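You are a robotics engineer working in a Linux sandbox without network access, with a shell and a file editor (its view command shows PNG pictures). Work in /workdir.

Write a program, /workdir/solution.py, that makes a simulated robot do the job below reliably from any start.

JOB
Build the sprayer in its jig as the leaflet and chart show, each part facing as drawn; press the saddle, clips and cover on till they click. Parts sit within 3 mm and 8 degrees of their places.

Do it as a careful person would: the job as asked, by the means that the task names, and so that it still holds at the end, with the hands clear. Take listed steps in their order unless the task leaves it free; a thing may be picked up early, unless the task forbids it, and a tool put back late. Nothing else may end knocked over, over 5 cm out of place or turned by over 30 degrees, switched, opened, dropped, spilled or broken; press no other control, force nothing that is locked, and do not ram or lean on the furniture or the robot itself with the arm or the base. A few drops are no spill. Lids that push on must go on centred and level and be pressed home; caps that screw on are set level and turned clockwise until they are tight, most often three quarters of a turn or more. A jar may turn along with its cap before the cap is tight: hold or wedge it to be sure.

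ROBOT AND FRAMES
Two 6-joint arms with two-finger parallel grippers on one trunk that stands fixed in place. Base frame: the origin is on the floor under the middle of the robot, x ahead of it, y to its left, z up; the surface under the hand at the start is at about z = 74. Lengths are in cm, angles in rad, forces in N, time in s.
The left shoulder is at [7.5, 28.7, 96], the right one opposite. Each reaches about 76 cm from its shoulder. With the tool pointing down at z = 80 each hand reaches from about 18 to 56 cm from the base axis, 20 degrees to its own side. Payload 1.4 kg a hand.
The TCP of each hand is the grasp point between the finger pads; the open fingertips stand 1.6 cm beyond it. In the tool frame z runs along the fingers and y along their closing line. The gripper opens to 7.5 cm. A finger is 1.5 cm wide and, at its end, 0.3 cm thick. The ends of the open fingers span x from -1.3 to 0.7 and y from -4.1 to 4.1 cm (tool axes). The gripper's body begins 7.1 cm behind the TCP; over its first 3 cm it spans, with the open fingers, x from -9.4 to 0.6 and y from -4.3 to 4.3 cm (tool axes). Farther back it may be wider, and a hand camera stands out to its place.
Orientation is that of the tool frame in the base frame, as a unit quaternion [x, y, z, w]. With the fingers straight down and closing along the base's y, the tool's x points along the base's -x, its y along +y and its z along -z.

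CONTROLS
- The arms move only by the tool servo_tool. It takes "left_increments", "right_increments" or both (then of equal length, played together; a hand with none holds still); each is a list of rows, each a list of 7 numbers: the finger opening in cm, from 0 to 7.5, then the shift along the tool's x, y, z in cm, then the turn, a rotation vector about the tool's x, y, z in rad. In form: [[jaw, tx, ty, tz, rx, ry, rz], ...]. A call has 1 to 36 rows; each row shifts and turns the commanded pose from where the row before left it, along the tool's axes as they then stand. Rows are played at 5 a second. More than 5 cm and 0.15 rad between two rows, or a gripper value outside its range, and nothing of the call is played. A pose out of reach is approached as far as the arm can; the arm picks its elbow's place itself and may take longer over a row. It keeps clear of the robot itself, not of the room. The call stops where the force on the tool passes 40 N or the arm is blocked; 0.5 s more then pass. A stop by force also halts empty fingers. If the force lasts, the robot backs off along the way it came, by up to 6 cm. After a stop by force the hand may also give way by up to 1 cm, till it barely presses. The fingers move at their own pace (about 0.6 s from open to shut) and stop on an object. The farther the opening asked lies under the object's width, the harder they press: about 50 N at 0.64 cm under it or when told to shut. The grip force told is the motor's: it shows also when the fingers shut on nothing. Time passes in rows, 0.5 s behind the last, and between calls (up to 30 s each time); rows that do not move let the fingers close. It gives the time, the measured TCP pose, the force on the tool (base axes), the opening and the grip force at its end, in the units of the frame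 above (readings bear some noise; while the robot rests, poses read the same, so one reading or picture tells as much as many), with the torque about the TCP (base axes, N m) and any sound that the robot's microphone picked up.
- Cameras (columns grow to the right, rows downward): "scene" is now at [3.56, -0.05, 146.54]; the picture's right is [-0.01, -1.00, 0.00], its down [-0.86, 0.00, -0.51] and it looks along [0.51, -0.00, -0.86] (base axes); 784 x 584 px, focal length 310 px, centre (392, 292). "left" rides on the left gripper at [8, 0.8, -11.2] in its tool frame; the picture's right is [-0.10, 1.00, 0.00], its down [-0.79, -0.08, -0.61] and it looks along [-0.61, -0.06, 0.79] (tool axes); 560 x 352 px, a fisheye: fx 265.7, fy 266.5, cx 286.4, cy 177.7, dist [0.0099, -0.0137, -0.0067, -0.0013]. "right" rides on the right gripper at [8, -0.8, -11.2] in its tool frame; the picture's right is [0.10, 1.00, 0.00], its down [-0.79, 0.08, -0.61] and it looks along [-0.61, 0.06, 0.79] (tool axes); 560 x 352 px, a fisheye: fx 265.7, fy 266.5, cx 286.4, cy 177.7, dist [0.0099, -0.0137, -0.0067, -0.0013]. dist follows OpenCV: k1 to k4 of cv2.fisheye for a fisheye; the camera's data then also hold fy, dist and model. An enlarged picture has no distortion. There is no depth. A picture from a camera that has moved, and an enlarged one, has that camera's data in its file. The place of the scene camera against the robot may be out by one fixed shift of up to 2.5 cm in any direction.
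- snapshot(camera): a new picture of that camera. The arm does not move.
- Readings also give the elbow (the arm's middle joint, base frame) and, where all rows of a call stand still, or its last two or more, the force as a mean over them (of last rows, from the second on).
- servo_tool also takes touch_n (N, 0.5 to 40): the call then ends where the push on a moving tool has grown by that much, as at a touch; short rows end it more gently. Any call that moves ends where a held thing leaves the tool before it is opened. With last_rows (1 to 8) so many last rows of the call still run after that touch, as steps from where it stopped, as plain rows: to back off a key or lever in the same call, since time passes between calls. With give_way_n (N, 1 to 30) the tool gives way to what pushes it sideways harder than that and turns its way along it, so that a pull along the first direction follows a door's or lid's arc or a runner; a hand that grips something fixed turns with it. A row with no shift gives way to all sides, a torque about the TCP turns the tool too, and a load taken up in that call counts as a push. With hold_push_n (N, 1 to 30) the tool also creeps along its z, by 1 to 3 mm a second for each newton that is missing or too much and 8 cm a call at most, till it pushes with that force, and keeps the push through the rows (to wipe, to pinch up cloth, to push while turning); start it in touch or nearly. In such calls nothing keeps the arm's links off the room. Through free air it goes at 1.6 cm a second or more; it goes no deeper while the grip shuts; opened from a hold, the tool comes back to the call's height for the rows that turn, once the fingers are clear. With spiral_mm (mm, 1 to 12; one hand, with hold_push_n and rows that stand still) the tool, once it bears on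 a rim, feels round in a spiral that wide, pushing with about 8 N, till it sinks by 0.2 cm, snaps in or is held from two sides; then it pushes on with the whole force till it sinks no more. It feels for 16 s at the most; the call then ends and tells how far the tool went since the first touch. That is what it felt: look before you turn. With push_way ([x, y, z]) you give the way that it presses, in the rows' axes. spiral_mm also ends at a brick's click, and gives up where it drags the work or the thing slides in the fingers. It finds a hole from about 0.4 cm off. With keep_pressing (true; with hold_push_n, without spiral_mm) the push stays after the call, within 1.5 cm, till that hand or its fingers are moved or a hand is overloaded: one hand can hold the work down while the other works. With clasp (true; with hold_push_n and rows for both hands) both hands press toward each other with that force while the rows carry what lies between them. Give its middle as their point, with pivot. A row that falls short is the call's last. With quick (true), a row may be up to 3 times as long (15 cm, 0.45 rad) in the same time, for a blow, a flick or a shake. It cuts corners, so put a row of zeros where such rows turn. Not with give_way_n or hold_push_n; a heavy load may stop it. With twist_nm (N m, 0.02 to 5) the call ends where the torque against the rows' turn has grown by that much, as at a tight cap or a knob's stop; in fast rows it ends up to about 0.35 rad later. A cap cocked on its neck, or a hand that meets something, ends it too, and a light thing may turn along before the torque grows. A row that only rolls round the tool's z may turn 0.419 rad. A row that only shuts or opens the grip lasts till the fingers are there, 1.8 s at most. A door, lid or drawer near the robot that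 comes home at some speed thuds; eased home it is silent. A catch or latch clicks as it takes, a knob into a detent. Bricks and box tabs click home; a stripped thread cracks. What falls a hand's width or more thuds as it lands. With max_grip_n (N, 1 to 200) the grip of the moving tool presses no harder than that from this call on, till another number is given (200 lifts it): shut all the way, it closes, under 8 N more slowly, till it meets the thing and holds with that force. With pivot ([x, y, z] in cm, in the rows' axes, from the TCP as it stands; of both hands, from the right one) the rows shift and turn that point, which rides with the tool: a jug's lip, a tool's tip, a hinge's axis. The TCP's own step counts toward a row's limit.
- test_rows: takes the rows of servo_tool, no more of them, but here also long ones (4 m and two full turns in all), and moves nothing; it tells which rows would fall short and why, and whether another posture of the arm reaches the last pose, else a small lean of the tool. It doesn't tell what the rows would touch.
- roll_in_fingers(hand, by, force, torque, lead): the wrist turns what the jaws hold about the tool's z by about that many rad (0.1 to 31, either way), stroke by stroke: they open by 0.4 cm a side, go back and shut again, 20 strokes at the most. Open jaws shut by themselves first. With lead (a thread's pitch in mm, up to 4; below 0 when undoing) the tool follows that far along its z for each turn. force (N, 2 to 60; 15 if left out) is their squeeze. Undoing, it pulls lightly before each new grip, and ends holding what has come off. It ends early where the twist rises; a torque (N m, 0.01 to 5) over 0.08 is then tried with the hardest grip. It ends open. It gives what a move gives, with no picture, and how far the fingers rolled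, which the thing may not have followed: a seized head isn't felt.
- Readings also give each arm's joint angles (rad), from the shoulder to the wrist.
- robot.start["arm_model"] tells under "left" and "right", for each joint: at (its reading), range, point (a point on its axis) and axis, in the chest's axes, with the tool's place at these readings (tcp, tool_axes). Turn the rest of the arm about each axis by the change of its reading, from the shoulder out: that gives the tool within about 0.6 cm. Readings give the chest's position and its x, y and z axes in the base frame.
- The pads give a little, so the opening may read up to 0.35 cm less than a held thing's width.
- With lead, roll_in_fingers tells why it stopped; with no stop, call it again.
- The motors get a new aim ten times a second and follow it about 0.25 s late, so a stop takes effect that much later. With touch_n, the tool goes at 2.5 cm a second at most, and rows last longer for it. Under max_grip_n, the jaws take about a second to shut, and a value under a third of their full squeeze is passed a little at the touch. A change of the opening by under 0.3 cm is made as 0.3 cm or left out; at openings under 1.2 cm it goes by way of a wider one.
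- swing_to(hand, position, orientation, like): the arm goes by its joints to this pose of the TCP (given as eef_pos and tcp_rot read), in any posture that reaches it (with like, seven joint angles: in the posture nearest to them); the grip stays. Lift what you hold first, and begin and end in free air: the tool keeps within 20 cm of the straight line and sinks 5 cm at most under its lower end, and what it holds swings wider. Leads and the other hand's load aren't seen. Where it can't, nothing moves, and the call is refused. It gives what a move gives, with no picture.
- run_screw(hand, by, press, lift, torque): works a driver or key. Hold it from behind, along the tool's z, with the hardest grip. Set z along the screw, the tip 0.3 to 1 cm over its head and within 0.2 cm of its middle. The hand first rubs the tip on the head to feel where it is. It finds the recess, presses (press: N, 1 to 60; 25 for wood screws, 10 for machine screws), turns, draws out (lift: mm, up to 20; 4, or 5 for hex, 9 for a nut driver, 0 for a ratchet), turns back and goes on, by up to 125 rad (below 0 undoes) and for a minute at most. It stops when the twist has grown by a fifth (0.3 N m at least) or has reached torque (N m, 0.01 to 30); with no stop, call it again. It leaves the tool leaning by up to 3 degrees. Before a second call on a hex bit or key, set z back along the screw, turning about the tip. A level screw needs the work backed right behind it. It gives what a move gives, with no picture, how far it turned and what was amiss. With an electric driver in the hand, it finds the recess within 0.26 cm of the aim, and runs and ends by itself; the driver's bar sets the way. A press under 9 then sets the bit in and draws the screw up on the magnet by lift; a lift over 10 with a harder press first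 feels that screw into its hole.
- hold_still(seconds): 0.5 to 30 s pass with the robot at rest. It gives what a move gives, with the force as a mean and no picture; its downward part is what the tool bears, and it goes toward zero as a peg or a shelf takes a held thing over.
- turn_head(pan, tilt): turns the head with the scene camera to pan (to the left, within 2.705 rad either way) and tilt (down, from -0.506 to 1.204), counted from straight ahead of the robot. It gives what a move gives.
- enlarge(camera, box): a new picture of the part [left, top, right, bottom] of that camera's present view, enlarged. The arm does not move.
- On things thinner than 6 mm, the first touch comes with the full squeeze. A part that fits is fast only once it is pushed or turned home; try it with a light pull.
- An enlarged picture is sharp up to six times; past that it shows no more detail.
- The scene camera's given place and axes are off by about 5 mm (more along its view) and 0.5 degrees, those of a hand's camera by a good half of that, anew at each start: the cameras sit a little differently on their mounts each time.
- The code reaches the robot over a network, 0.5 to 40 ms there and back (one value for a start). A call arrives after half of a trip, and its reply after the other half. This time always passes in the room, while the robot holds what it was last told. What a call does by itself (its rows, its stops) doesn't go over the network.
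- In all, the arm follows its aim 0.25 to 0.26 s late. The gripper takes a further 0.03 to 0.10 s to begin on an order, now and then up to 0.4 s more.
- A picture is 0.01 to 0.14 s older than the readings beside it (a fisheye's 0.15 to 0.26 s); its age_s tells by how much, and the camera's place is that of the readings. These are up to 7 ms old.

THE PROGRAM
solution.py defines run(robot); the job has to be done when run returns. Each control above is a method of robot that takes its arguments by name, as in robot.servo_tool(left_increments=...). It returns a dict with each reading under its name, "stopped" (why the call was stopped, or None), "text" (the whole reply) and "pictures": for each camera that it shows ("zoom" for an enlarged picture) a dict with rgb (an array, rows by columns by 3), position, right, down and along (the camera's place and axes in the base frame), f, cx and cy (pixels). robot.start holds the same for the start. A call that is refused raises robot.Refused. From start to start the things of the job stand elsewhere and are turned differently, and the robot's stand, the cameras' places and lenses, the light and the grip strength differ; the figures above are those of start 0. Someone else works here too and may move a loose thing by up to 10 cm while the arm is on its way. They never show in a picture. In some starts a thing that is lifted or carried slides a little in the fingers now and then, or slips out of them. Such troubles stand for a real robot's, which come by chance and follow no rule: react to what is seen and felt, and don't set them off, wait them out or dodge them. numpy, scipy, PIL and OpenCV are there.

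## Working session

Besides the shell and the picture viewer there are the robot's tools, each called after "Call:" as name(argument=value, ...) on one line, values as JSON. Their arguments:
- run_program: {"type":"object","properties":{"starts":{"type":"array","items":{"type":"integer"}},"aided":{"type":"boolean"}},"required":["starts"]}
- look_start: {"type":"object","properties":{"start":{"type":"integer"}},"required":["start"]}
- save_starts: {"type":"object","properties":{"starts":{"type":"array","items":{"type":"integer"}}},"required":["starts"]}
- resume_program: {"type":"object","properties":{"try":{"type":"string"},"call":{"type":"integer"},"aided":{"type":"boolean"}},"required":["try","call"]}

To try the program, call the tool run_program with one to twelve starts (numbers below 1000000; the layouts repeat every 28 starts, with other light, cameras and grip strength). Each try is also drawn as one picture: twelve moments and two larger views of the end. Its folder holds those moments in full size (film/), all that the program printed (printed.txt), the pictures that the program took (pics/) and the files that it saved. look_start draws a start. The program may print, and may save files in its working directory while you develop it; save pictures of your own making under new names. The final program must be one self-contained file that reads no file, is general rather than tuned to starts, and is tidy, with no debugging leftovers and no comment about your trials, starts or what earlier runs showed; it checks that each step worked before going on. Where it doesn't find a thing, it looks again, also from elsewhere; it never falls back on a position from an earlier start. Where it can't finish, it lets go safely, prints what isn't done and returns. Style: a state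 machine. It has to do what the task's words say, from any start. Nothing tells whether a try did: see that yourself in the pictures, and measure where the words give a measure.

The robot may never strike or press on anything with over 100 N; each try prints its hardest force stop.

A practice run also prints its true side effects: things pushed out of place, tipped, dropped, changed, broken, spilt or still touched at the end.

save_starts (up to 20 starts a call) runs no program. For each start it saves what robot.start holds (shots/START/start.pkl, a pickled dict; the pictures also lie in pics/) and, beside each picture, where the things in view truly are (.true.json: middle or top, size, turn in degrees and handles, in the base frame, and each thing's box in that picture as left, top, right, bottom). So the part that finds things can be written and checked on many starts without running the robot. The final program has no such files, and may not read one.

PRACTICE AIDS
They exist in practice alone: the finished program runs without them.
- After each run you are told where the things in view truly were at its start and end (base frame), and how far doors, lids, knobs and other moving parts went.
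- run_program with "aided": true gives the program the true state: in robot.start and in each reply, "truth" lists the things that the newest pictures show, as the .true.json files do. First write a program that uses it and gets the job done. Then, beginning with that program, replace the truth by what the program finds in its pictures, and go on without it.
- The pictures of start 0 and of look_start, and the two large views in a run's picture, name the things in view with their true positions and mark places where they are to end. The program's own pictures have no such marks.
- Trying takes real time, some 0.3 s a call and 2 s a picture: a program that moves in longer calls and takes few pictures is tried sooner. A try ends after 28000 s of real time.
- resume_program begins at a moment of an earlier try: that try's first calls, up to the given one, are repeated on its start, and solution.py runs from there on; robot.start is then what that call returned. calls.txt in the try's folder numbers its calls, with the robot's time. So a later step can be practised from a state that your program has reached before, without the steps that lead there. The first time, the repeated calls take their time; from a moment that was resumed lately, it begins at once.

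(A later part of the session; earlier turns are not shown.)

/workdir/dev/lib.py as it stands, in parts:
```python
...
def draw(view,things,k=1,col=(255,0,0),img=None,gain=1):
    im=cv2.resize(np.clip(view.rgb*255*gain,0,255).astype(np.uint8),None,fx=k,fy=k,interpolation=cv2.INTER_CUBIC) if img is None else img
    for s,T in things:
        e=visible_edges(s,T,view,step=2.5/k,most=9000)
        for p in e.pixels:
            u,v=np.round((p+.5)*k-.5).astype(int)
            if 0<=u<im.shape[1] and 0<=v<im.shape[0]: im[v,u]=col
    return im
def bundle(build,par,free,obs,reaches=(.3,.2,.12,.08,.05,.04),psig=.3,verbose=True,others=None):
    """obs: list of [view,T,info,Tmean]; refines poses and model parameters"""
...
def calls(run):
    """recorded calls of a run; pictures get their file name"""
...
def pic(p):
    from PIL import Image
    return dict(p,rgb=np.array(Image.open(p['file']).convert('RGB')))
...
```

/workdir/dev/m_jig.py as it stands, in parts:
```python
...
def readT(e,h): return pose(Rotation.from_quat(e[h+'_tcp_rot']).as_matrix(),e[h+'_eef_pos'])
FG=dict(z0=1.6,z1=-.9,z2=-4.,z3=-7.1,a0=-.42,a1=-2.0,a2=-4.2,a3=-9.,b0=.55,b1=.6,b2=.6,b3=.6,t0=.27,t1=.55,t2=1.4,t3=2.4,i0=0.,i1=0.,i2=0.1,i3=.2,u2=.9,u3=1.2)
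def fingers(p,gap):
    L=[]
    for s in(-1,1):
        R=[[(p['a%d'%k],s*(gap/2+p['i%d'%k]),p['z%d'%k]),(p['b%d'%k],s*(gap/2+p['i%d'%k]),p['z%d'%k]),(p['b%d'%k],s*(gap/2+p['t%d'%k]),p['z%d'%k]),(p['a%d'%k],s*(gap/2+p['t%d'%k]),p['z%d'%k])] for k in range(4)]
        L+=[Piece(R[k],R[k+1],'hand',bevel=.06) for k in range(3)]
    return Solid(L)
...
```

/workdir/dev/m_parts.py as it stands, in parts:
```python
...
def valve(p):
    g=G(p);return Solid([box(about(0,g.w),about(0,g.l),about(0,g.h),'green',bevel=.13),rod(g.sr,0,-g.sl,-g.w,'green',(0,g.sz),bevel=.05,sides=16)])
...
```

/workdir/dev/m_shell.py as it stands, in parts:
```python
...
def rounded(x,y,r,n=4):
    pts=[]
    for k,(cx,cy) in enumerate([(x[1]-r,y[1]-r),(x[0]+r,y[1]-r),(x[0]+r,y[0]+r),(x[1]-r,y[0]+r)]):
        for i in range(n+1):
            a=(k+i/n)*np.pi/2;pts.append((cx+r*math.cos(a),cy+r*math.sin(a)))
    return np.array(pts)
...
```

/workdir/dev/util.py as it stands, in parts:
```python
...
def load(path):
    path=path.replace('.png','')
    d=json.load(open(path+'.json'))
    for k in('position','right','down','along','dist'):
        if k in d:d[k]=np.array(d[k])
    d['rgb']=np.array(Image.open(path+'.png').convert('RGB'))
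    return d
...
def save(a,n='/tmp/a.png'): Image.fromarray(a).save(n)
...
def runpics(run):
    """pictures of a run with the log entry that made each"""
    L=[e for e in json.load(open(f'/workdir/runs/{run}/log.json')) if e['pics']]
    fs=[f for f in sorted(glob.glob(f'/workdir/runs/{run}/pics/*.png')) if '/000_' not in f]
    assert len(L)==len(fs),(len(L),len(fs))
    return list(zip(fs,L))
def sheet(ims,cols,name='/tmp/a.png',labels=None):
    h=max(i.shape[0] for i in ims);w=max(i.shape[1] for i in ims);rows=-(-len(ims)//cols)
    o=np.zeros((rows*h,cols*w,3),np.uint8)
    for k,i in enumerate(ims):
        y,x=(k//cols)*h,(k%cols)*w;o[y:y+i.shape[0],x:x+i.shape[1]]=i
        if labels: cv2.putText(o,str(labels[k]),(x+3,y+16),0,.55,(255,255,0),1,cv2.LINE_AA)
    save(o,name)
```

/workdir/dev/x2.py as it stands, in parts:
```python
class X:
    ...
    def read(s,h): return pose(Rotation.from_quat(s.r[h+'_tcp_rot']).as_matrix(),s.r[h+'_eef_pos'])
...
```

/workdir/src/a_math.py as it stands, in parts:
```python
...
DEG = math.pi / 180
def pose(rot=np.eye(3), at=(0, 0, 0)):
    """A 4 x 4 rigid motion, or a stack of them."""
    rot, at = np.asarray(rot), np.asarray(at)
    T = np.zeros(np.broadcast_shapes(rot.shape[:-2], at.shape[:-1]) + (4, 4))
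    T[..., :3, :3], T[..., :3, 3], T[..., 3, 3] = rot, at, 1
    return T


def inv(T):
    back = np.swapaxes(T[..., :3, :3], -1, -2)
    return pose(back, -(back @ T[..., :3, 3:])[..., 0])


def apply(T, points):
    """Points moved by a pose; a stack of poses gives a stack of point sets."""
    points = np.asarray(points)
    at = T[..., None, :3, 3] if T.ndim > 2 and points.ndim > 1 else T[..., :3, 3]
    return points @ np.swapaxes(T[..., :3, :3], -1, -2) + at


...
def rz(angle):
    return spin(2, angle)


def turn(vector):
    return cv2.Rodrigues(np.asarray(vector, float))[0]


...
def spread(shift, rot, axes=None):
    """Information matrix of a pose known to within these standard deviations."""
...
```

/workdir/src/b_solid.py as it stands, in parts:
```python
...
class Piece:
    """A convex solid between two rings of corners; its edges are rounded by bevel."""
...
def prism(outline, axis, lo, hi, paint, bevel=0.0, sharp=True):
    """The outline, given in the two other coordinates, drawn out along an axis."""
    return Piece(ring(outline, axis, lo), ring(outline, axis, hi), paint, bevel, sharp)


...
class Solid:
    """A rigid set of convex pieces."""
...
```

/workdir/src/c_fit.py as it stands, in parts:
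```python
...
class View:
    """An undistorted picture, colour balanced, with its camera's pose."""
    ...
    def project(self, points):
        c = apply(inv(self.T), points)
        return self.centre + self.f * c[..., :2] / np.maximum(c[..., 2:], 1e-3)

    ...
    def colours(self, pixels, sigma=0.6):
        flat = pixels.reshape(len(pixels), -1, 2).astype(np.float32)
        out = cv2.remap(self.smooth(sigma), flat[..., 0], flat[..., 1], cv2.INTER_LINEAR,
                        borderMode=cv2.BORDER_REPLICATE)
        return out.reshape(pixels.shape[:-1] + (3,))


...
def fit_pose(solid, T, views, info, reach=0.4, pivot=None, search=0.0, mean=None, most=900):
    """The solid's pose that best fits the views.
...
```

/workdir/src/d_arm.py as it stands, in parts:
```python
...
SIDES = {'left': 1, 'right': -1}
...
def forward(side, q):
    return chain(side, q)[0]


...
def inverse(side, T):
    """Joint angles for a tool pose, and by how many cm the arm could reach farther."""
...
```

```bash
cd /workdir/dev; cat > t_fing.py <<'E'
from m_jig import *
P=runpics('008_start0');x=pickle.load(open('/tmp/cal8.pkl','rb'))
def true(h,H):
    s=SIDES[h];y=x[:18] if s>0 else x[18:36];q=inverse(s,H)[0];return forward(s,q+y[:6]),pose(turn(y[9:12]),y[6:9])
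def rect(i,ax,lev,u0,u1,z0,z1,k):
    fn,e=P[i];v=V(fn);Hr=readT(e,'right');Ht,M=true('right',Hr);v.T=Ht@inv(Hr)@v.T@M;H=true('left',readT(e,'left'))[0]
    U,Z=np.meshgrid(np.arange(u0,u1,1/k),np.arange(z0,z1,1/k));pts=np.insert(np.stack([U,Z],-1),1-ax,lev,-1)
    im=(np.clip(v.colours(v.project(apply(H,pts))),0,1)**.6*255).astype(np.uint8)
    for u in range(math.ceil(u0),int(u1)+1): cv2.line(im,(round((u-u0)*k),0),(round((u-u0)*k),2000),(255,0,0) if u==0 else (0,200,255),1)
    for z in range(math.ceil(z0),int(z1)+1): cv2.line(im,(0,round((z-z0)*k)),(2000,round((z-z0)*k)),(255,0,0) if z==0 else (0,200,255),1)
    return im,(lambda:0),v,H
ims=[rect(6,0,0,-5.5,2,-5,2.5,64)[0],rect(11,1,0,-3.75,3.75,-5,2.5,64)[0],rect(5,0,0,-10,2,-9.5,2.5,40)[0]]
sheet(ims,3)
# silhouette numbers
for i,ax in((6,0),(11,1),(16,1)):
    fn,e=P[i];_,_,v,H=rect(i,ax,0,-1,1,-1,1,4);out=[]
    for z in(1.5,1.3,1,.5,0,-.5,-1,-1.5,-2,-3,-4):
        U=np.arange(-6,3.5,.01);pts=np.insert(np.c_[U,0*U+z],1-ax,0,-1);c=v.colours(v.project(apply(H,pts))[None])[0].mean(1);d=np.flatnonzero(np.diff((c<.27).astype(int)))
        out.append((z,U[d].round(2).tolist()))
    print(i,e['left_finger_gap'],out)
E
python t_fing.py
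```

```text
6 0.0 [(1.5, [-0.62, 0.46]), (1.3, [-0.84, 0.52]), (1, [-1.12, 0.54]), (0.5, [-4.52, -3.78, -3.57, -3.5, -1.58, 0.55, 0.58, 0.86, 1.02, 1.03]), (0, [-2.03, 0.53, 0.58, 0.85]), (-0.5, [-2.48, 0.54]), (-1, [-2.94, 0.54]), (-1.5, [-3.39, -2.88, -2.85, 0.56]), (-2, [-3.87, -3.35, -3.34, 0.57]), (-3, [-4.79, 0.61]), (-4, [-5.37, -5.27, 0.63])]
11 0.0 [(1.5, [-0.12, 0.28]), (1.3, [-0.16, 0.31]), (1, [-0.22, 0.36]), (0.5, [-0.95, -0.92, -0.8, 0.45, 0.48, 0.95]), (0, [-0.78, 0.53, 0.66, 1.08]), (-0.5, [-0.61, 0.63]), (-1, [-1.33, -1.06, -0.71, 0.71]), (-1.5, [-0.92, 0.85]), (-2, [-1.17, 1.06]), (-3, [-1.66, 1.48]), (-4, [-2.18, -0.05, 0.01, 1.89])]
16 2.53 [(1.5, [-1.65, -1.35, 1.24, 1.54]), (1.3, [-1.69, -1.36, 1.25, 1.58]), (1, [-1.74, -1.35, -0.13, 0.82, 1.25, 1.64]), (0.5, [-4.67, -3.55, -1.84, -1.35, -0.85, -0.43, -0.11, 0.82, 0.95, 0.97, 1.25, 1.72]), (0, [-4.55, -4.28, -4.24, -4.15, -1.92, -1.36, -1.05, -0.64, -0.09, 0.81, 1.25, 1.81]), (-0.5, [-4.47, -4.44, -2.01, -1.39, 0.37, 0.41, 1.29, 1.89]), (-1, [-2.09, -1.44, 1.32, 1.98]), (-1.5, [-2.23, -1.47, 1.35, 2.13]), (-2, [-2.44, -1.5, 1.38, 2.34]), (-3, [-2.84, -1.55, 1.45, 2.76]), (-4, [-3.25, -1.61, 1.5, 3.18])]
```

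View /tmp/a.png

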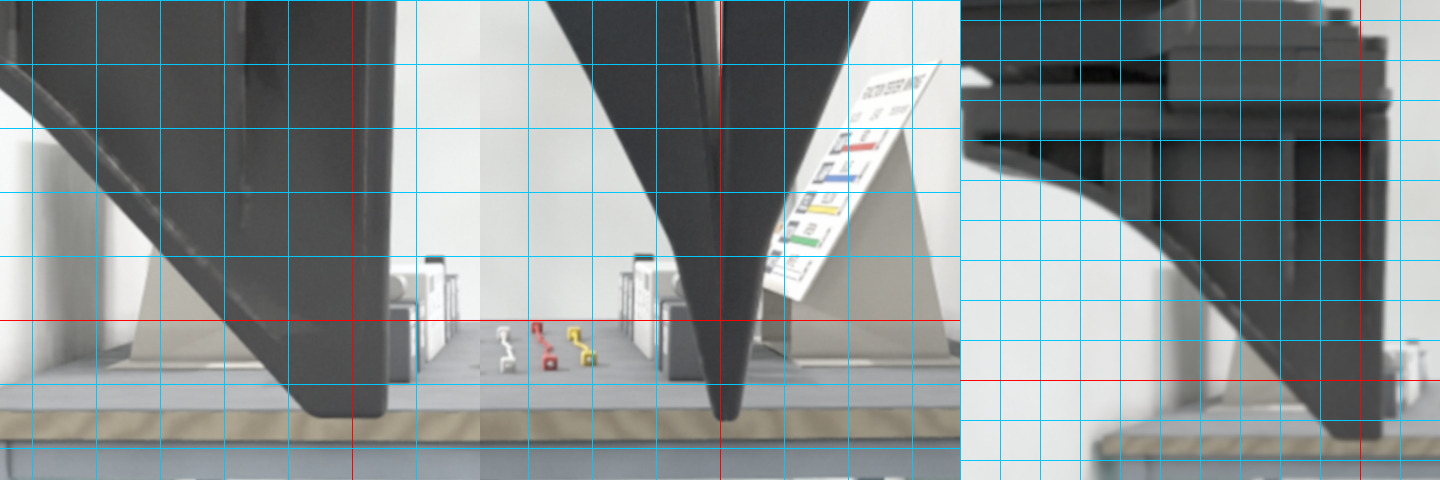

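```bash
cd /workdir/dev; cat > m_cover.py <<'E'
from m_jig import *
CV=dict(bo=3.05,bo2=3.25,e0=11.1,s0=-.24,s1=9.38,hx=-9.25,hy0=.19,hy1=9.31,hr=1.36,wx0=-7.23,wx1=1.29,wy0=1.7,wy1=5.7,wr=.89,h=1.9,bh=2.5,bh2=2.7,b0=.3,bv=.4,hole=.38,vx=6.,vy=6.7,vdx=.7,vdy=.7)
def dome(r,b0,h,n=16):
    a=np.linspace(0,np.pi,n+1);return [(6+r,0)]+[(6+r*math.cos(t),b0+(h-b0)*math.sin(t)) for t in a]+[(6-r,0)]
def cover(p):
    g=type('g',(),p)
    L=[prism(dome(g.bo,g.b0,g.bh),1,-g.e0,g.e0,'white'),prism(dome(g.bo2,g.b0,g.bh2),1,g.s0,g.s1,'white')]
    o=rounded((g.hx,4.5),(g.hy0,g.hy1),g.hr);w=rounded((g.wx0,g.wx1),(g.wy0,g.wy1),g.wr);n=len(o)
    om=rounded((g.hx+g.bv,4.5-g.bv),(g.hy0+g.bv,g.hy1-g.bv),g.hr-g.bv);wm=rounded((g.wx0-g.bv,g.wx1+g.bv),(g.wy0-g.bv,g.wy1+g.bv),g.wr+g.bv)
    for i in range(n):
        j=(i+1)%n
        sec=lambda k:[(*o[k],0),(*o[k],g.h-g.bv),(*om[k],g.h),(*wm[k],g.h),(*w[k],g.h-g.bv),(*w[k],0)]
        L.append(Piece(sec(i),sec(j),'white'))
    for at in[(2.,8.3),(2.,.9),(-8.14,8.31),(-8.14,1.3)]: L.append(rod(g.hole,2,g.h-.01,g.h+.004,'black',at,sides=12))
    return Solid(L)
if __name__=='__main__':
    P=runpics('007_start17');t=[t for t in P[0][1]['truth'] if t['name']=='vented cover'][0];print(t)
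    T0=pose(rz((t['yaw']+90)*DEG),[*t['centre'][:2],74]);S=cover(CV);obs=[];F=fingers(FG,7.5)
    for i in(3,67,68,69):
        v=V(P[i][0]);H=readT(P[i][1],'right')
        if i>3:v.others=[(F,H)]
        f=fit_pose(S,T0,[v],spread(1,.05 if i>3 else .01),reach=.8,search=2.5);print(f.score);obs.append([v,f.T,spread(2,.1),f.T])
    par=dict(CV);bundle(cover,par,['h','bh','bh2','b0','bv','hole','wr','hr','wx0','wx1','wy0','wy1','bo','bo2','s0','s1','hy0','hy1'],obs,reaches=(.4,.3,.2,.1,.07))
    pickle.dump((par,obs),open('/tmp/cover.pkl','wb'))
    sheet([draw(o[0],[(cover(par),o[1])])[:560,:] for o in obs[:2]]+[draw(o[0],[(cover(par),o[1])]) for o in obs[2:]],2)
E
python m_cover.py
```

```text
{'name': 'vented cover', 'centre': [52.4, -30.5, 75.3], 'size': [22.2, 18.5, 2.7], 'yaw': -94.0, 'tilt': 0, 'foot_top_z': [74.0, 76.7]}
0.7673099359790482
0.7535710176270033
0.6635490616754723
0.5810688036693105
scores [0.97 0.96 0.89 0.92]
h=1.869, bh=2.575(0.03), bh2=2.813(0.04), b0=0.608(0.06), bv=0.003, hole=0.297, wr=0.847, hr=1.327, wx0=-7.257, wx1=1.243, wy0=1.668, wy1=5.805, bo=3.072, bo2=3.261(0.02), s0=-0.223(0.02), s1=9.361(0.03), hy0=0.215, hy1=9.285
```

View /tmp/a.png

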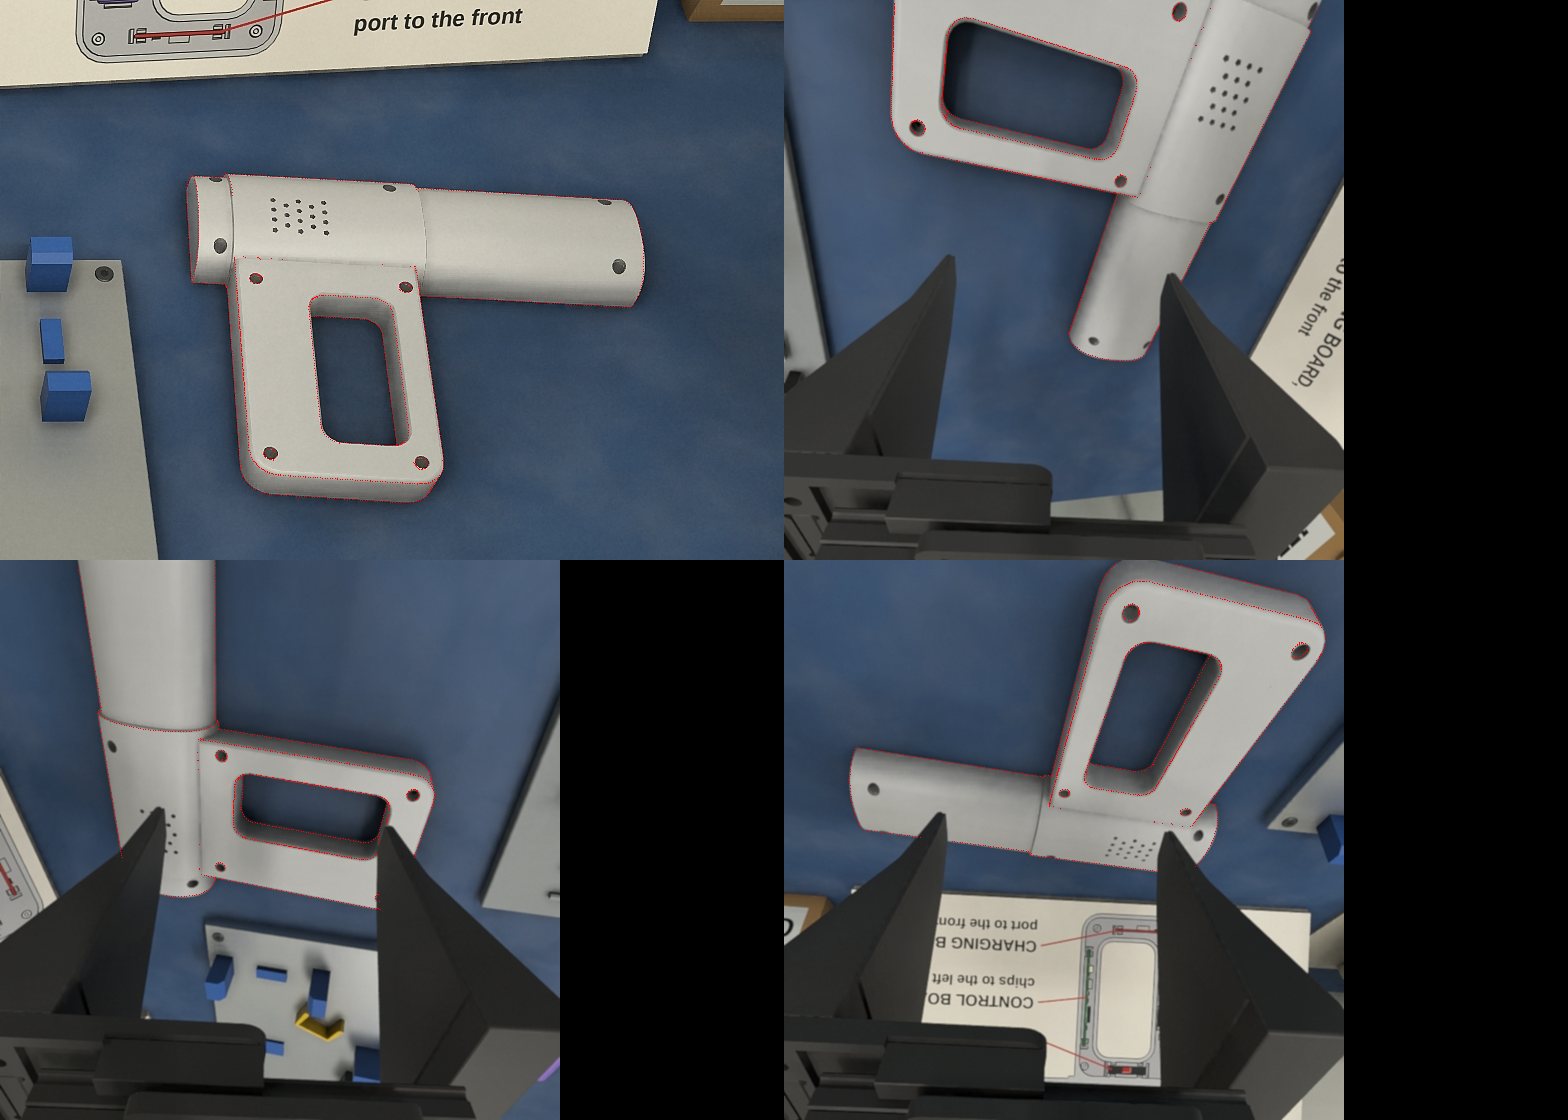

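```bash
cd /workdir/dev; python - <<'E'
s=open('m_cover.py').read()
a=s.index("    om=rounded");b=s.index("    for at in")
s=s[:a]+'''    arc=[(g.bv*(1-math.cos(t)),g.h-g.bv*(1-math.sin(t))) for t in np.linspace(0,np.pi/2,4)]
    O=[np.c_[rounded((g.hx+d,4.5-d),(g.hy0+d,g.hy1-d),g.hr-d),np.full(n,z)] for d,z in [(0,0)]+arc]
    W=[np.c_[rounded((g.wx0-d,g.wx1+d),(g.wy0-d,g.wy1+d),g.wr+d),np.full(n,z)] for d,z in [(0,0)]+arc]
    sec=np.stack(O+W[::-1],1)
    L+=[Piece(sec[i],sec[(i+1)%n],'white') for i in range(n)]
'''+s[b:]
s=s.replace("h=1.9,bh=2.5,bh2=2.7,b0=.3,bv=.4,hole=.38","h=1.95,bh=2.5,bh2=2.7,b0=.5,bv=.35,hole=.34")
open('m_cover.py','w').write(s)
E
python m_cover.py
cat >> lib.py <<'E'
def mosaic_of(run):
    L=calls(run);tiles=[pic(r['pictures']['zoom']) for n,k,r,t in L if t and t[0]=='tile'];wide=[pic(r['pictures']['scene']) for n,k,r,t in L[1:] if n=='snapshot'][0]
    truth={}
    for n,k,r,t in L[1:12]:
        for x in r.get('truth') or []: truth[x['name'],tuple(x['centre'])]=x
    return wide,tiles,list(truth.values())
E
python - <<'E'
from lib import *
from util import ortho
ims=[]
for run in('010_start28','011_start31'):
    wide,tiles,truth=mosaic_of(run)
    im=np.vstack([np.hstack([t['rgb'] for t in tiles[:4]]),np.hstack([t['rgb'] for t in tiles[4:]])]);ims.append(cv2.resize(im,None,fx=.55,fy=.55,interpolation=cv2.INTER_AREA))
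    print([(t['name'],t['centre'],t['size'],t['yaw']) for t in truth if t['name'] in('kitting board','leaflet','chart') or 'cart' in t['name']],{t['name'] for t in truth})
save(np.vstack(ims))
E
```

```text
{'name': 'vented cover', 'centre': [52.4, -30.5, 75.3], 'size': [22.2, 18.5, 2.7], 'yaw': -94.0, 'tilt': 0, 'foot_top_z': [74.0, 76.7]}
0.9594279045322786
0.9409327548105173
0.8334247173443968
0.8845190086296765
scores [0.97 0.96 0.84 0.9 ]
h=1.937, bh=2.577(0.03), bh2=2.832(0.04), b0=0.767(0.06), bv=0.257(0.02), hole=0.319, wr=0.892(0.02), hr=1.390, wx0=-7.226, wx1=1.289, wy0=1.697, wy1=5.714, bo=3.044, bo2=3.235(0.03), s0=-0.244(0.02), s1=9.379(0.02), hy0=0.190, hy1=9.318
[('kitting board', [38.8, -37.8, 75.0], [25.0, 11.0, 2.0], -84.0)] {'brass jet', 'battery cell', 'inlet valve', 'kitting board', 'lower shell', 'vented cover', 'control board', 'inline filter', 'trigger switch', 'water pump', 'charging board', 'lamp board', 'pump motor', 'motor saddle', 'cell clip'}
[('kitting board', [33.9, -35.4, 75.0], [25.0, 11.0, 2.0], -90.0)] {'brass jet', 'battery cell', 'inlet valve', 'kitting board', 'lower shell', 'vented cover', 'control board', 'inline filter', 'trigger switch', 'water pump', 'charging board', 'lamp board', 'pump motor', 'motor saddle', 'cell clip'}
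```

View /tmp/a.png

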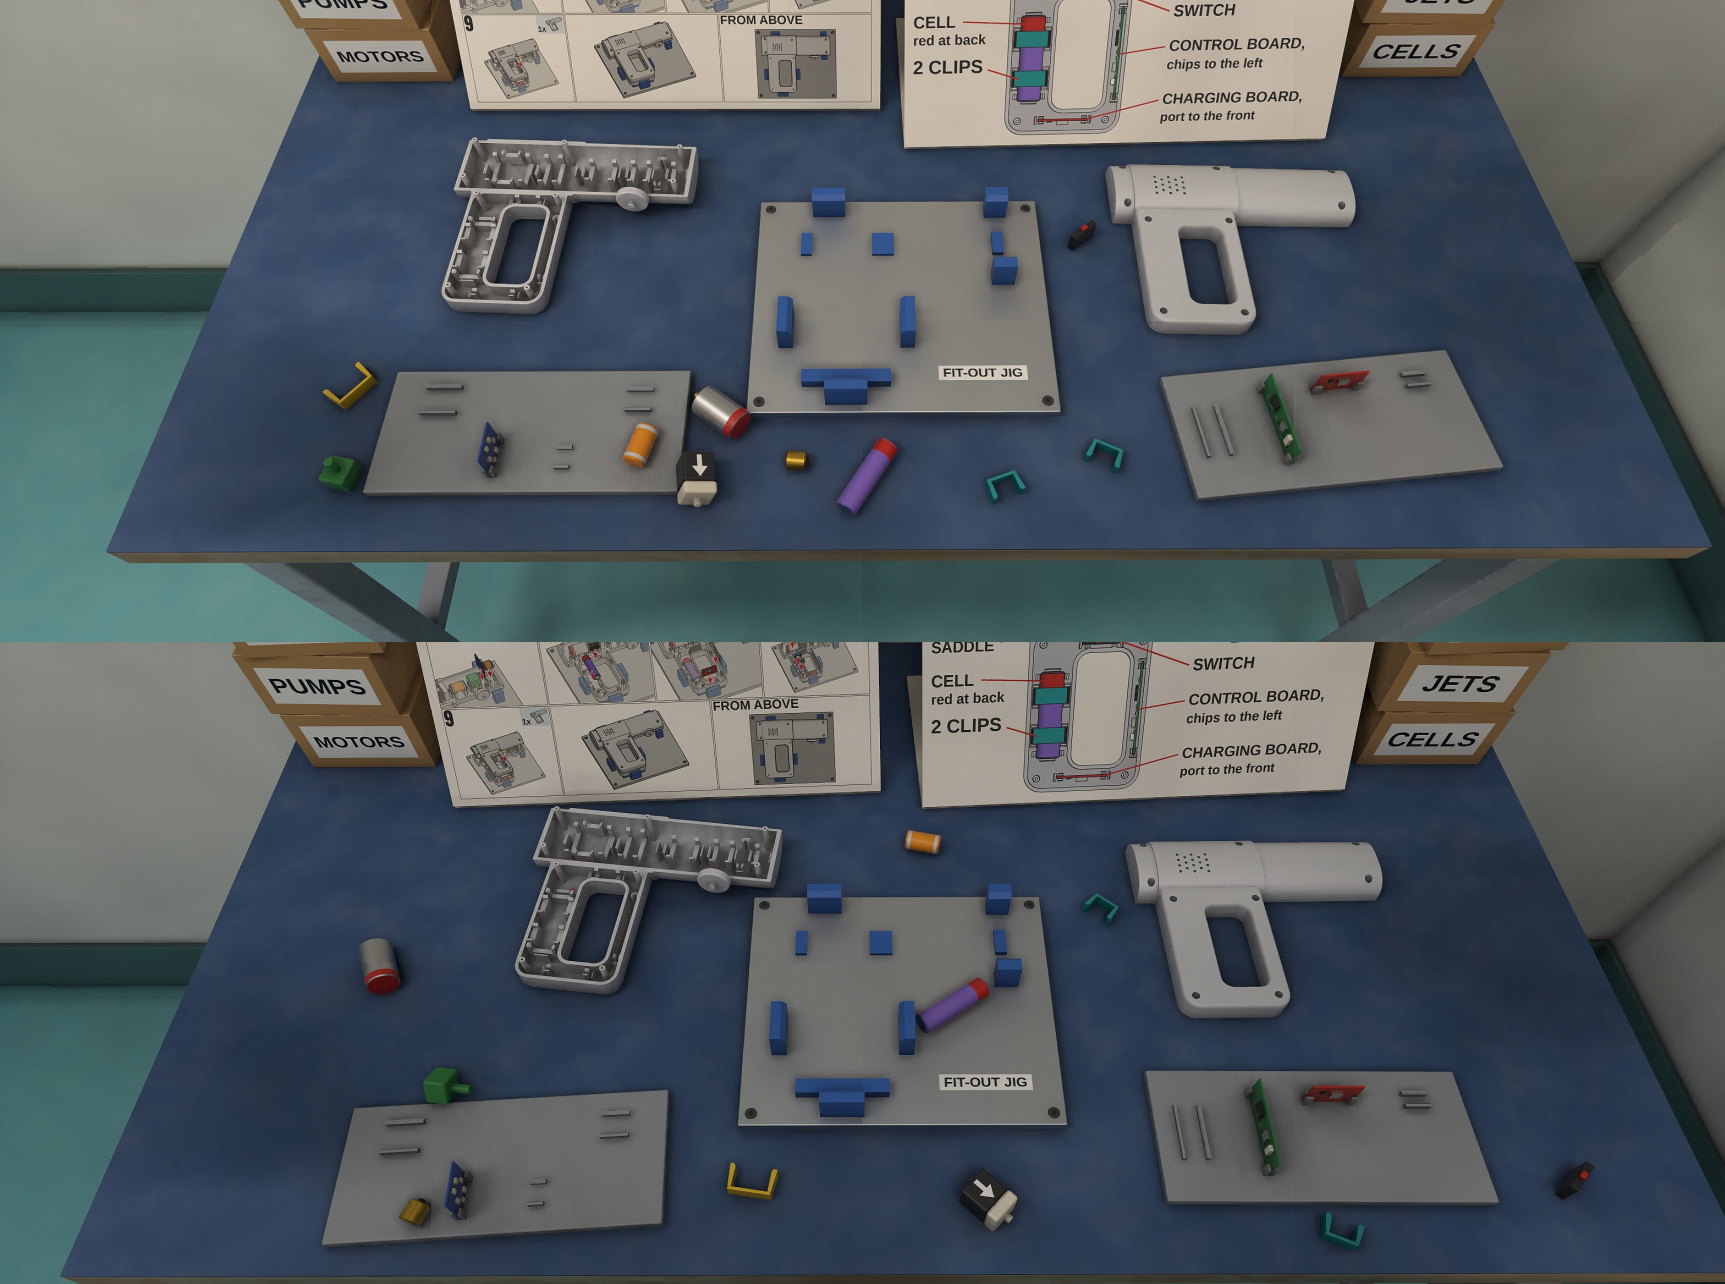

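```bash
cd /workdir/dev; cat > t_kit.py <<'E'
from m_jig import *
ims=[]
wide,tiles,truth=mosaic_of('010_start28')
rgb=np.vstack([np.hstack([t['rgb'] for t in tiles[:4]]),np.hstack([t['rgb'] for t in tiles[4:]])]);v=View(dict(tiles[0],rgb=rgb),np.ones(3)*1.2)
B=Solid([box((-5.5,5.5),(-12.5,12.5),(0,.8),'grey')])
for c,yaw in(([38.3,27.5],0),([38.8,-37.8],6)):
    f=fit_pose(B,pose(rz(yaw*DEG),[*c,74]),[v],spread(2,[.003,.003,.02]),reach=.8,search=3);print(f.score,f.T[:3,3])
    k=40;Y,X=np.meshgrid(np.arange(13,-13,-1/k),np.arange(6,-6,-1/k));im=(np.clip(v.colours(v.project(apply(f.T,np.stack([X,Y,0*X+1.0],-1)))),0,1)*255).astype(np.uint8)
    for u in range(-12,13,2):cv2.line(im,((13-u)*k,0),((13-u)*k,999),(255,0,0) if u==0 else (0,200,255),1)
    for u in range(-4,5,2):cv2.line(im,(0,(6-u)*k),(1999,(6-u)*k),(255,0,0) if u==0 else (0,200,255),1)
    ims.append(im)
P=runpics('007_start17')
ims.append(np.hstack([cv2.resize(load(P[i][0])['rgb'],(346,346)) for i in(31,57,61)]))
save(np.vstack([i[:,:1038] for i in ims]))
E
python t_kit.py
```

```text
0.9538969931962311 [39.507 27.267 73.914]
0.9982186721238838 [ 40.164 -38.373  74.329]
```

View /tmp/a.png

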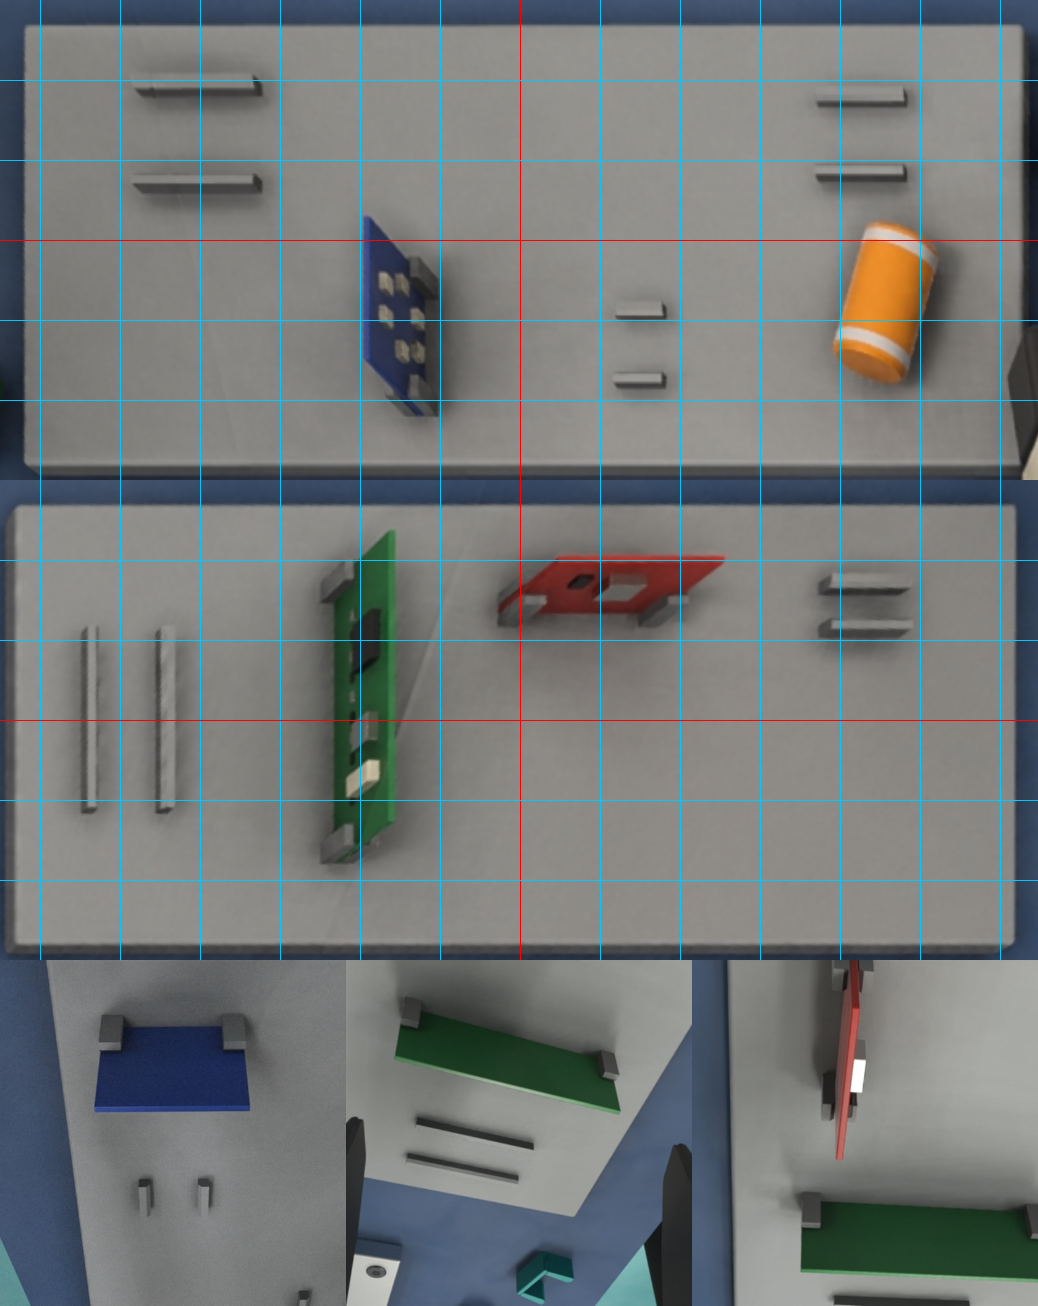

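```bash
cd /workdir/dev; python - <<'E'
from m_jig import *
par,obs=pickle.load(open('/tmp/obs3.pkl','rb'))[:2] if isinstance(pickle.load(open('/tmp/obs3.pkl','rb'))[0],dict) else pickle.load(open('/tmp/obs3.pkl','rb'))[::-1]
print({k:round(float(v),2) for k,v in par.items() if k[0] in 'vlgrw' or k in('rw','t','st')})
seen={}
for s in range(20):
    f=_g.glob(f'../shots/{s}/pics/*scene*.true.json')[0] if 0 else __import__('glob').glob(f'../shots/{s}/pics/*scene*.true.json')[0]
    t=json.load(open(f));t=t if isinstance(t,list) else t['things']
    for x in t:
        seen.setdefault(x['name'],[x['size'],[]])[1].append(x['tilt'])
for k,v in seen.items():print(k,v[0],[a for a in v[1] if a>3])
P=runpics('007_start17')
ims=[load(P[i][0])['rgb'][130:430,130:430] for i in(34,35,36,37)]
wide,tiles,truth=mosaic_of('010_start28');rgb=np.vstack([np.hstack([t['rgb'] for t in tiles[:4]]),np.hstack([t['rgb'] for t in tiles[4:]])])
ims.append(cv2.resize(rgb[810:910,570:670],(300,300),interpolation=cv2.INTER_CUBIC))
sheet(ims,5)
E
ls /workdir/runs/004_start0/pics/*.png | tr '\n' ' '
```

```text
{'w': 0.31, 'wx0': -7.23, 'wx1': 1.29, 'wy0': 1.7, 'wy1': 5.7, 'wr': 0.89, 't': 0.31, 'rw': 0.21, 'st': 0.21, 'v1': -5.24, 'v2': -6.75, 'vh': 0.94, 'vb': -0.76, 'vt': -0.05, 'vc': -5.99, 'vl': 1.14, 'vs': -0.4, 'ly': -7.95, 'lh': 0.11, 'lt': -0.05, 'll': 1.74, 'l1': 1.45, 'lb': -1.57, 'ls': -0.4, 'lt2': 0.21, 'lsw': 0.33, 'wx': 2.14, 'wh': 0.35, 'wa': 5.0, 'wb': 3.0, 'wt': -0.04, 'wc': 4.0, 'wl': 1.44, 'ws': -0.39, 'wbb': -0.75, 'gy': 0.77, 'ga': 0.19, 'gb': -6.23, 'gc': -3.02, 'gl': 3.55, 'gt': -0.04, 'gs': -0.39, 'rx': -8.09, 'ra': 6.41, 'rb': 3.0, 'rc': 4.7, 'rl': 2.04, 'rt': -0.04, 'rs': -0.39}
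lower shell [22.2, 18.5, 4.1] []
pump motor [4.8, 2.6, 2.6] [16, 15, 135, 13]
water pump [4.0, 2.6, 2.6] [22, 18, 21, 19]
inline filter [3.2, 1.8, 1.8] [34, 22]
inlet valve [2.2, 3.3, 2.1] [90, 29]
lamp board [0.2, 3.4, 3.2] []
brass jet [1.9, 1.6, 1.6] [133]
battery cell [1.8, 6.5, 1.8] [70, 8]
control board [0.5, 7.0, 2.6] []
charging board [4.0, 0.5, 2.6] []
trigger switch [2.8, 0.6, 2.3] [90, 21, 30]
motor saddle [1.2, 3.6, 2.0] [90, 90, 90, 90, 91, 90, 90, 90, 90, 90, 90, 90, 90, 90, 90, 90, 90, 90, 90, 92]
cell clip [2.7, 1.2, 1.7] [90, 90, 90, 90, 90, 90, 90, 90, 90, 93, 90, 90, 91, 90, 90, 90, 90, 71, 90, 90, 90, 90, 90, 90, 53, 90, 90, 90, 90, 90, 90, 90, 90, 90, 90, 90, 90, 90, 90, 90]
vented cover [22.2, 18.5, 2.7] []
kitting board [25.0, 11.0, 2.0] []
/workdir/runs/004_start0/pics/000_left.png /workdir/runs/004_start0/pics/000_right.png /workdir/runs/004_start0/pics/000_scene.png /workdir/runs/004_start0/pics/004_scene.png /workdir/runs/004_start0/pics/005_zoom.png /workdir/runs/004_start0/pics/006_zoom.png /workdir/runs/004_start0/pics/007_zoom.png /workdir/runs/004_start0/pics/008_zoom.png /workdir/runs/004_start0/pics/009_zoom.png /workdir/runs/004_start0/pics/010_zoom.png /workdir/runs/004_start0/pics/011_zoom.png /workdir/runs/004_start0/pics/012_zoom.png /workdir/runs/004_start0/pics/013_zoom.png /workdir/runs/004_start0/pics/014_zoom.png /workdir/runs/004_start0/pics/015_zoom.png /workdir/runs/004_start0/pics/016_zoom.png /workdir/runs/004_start0/pics/017_zoom.png /workdir/runs/004_start0/pics/018_zoom.png /workdir/runs/004_start0/pics/019_zoom.png /workdir/runs/004_start0/pics/020_zoom.png /workdir/runs/004_start0/pics/021_zoom.png /workdir/runs/004_start0/pics/022_zoom.png /workdir/runs/004_start0/pics/023_zoom.png /workdir/runs/004_start0/pics/024_zoom.png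 
```

View /tmp/a.png

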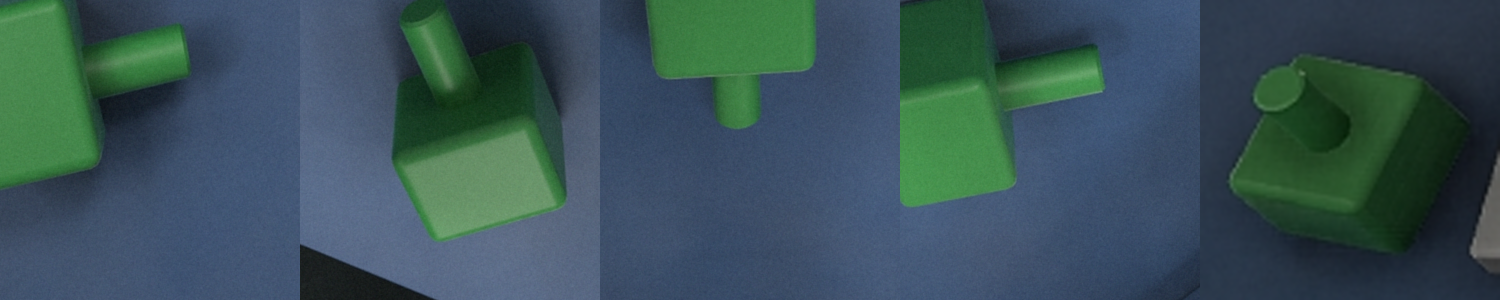

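```bash
cd /workdir/dev; python - <<'E'
from m_parts import *
out=pickle.load(open('/tmp/parts.pkl','rb'));par,obs=out['inlet valve'];ims=[]
for sz in(-.3,0.):
    p=dict(par,sz=sz,h=1.05);ob=[list(o) for o in obs]
    bundle(valve,p,['sz','sr','sl'],ob,reaches=(.25,.15,.1,.05,.05),psig=.15)
    ims+=[draw(o[0],[(valve(p),o[1])])[60:460,60:460] for o in ob[1::2]]
sheet(ims,4)
E
```

```text
scores [0.74 0.72 0.86 0.74]
sz=-0.055, sr=0.351, sl=2.423
scores [0.74 0.72 0.87 0.73]
sz=-0.052, sr=0.351, sl=2.424
```

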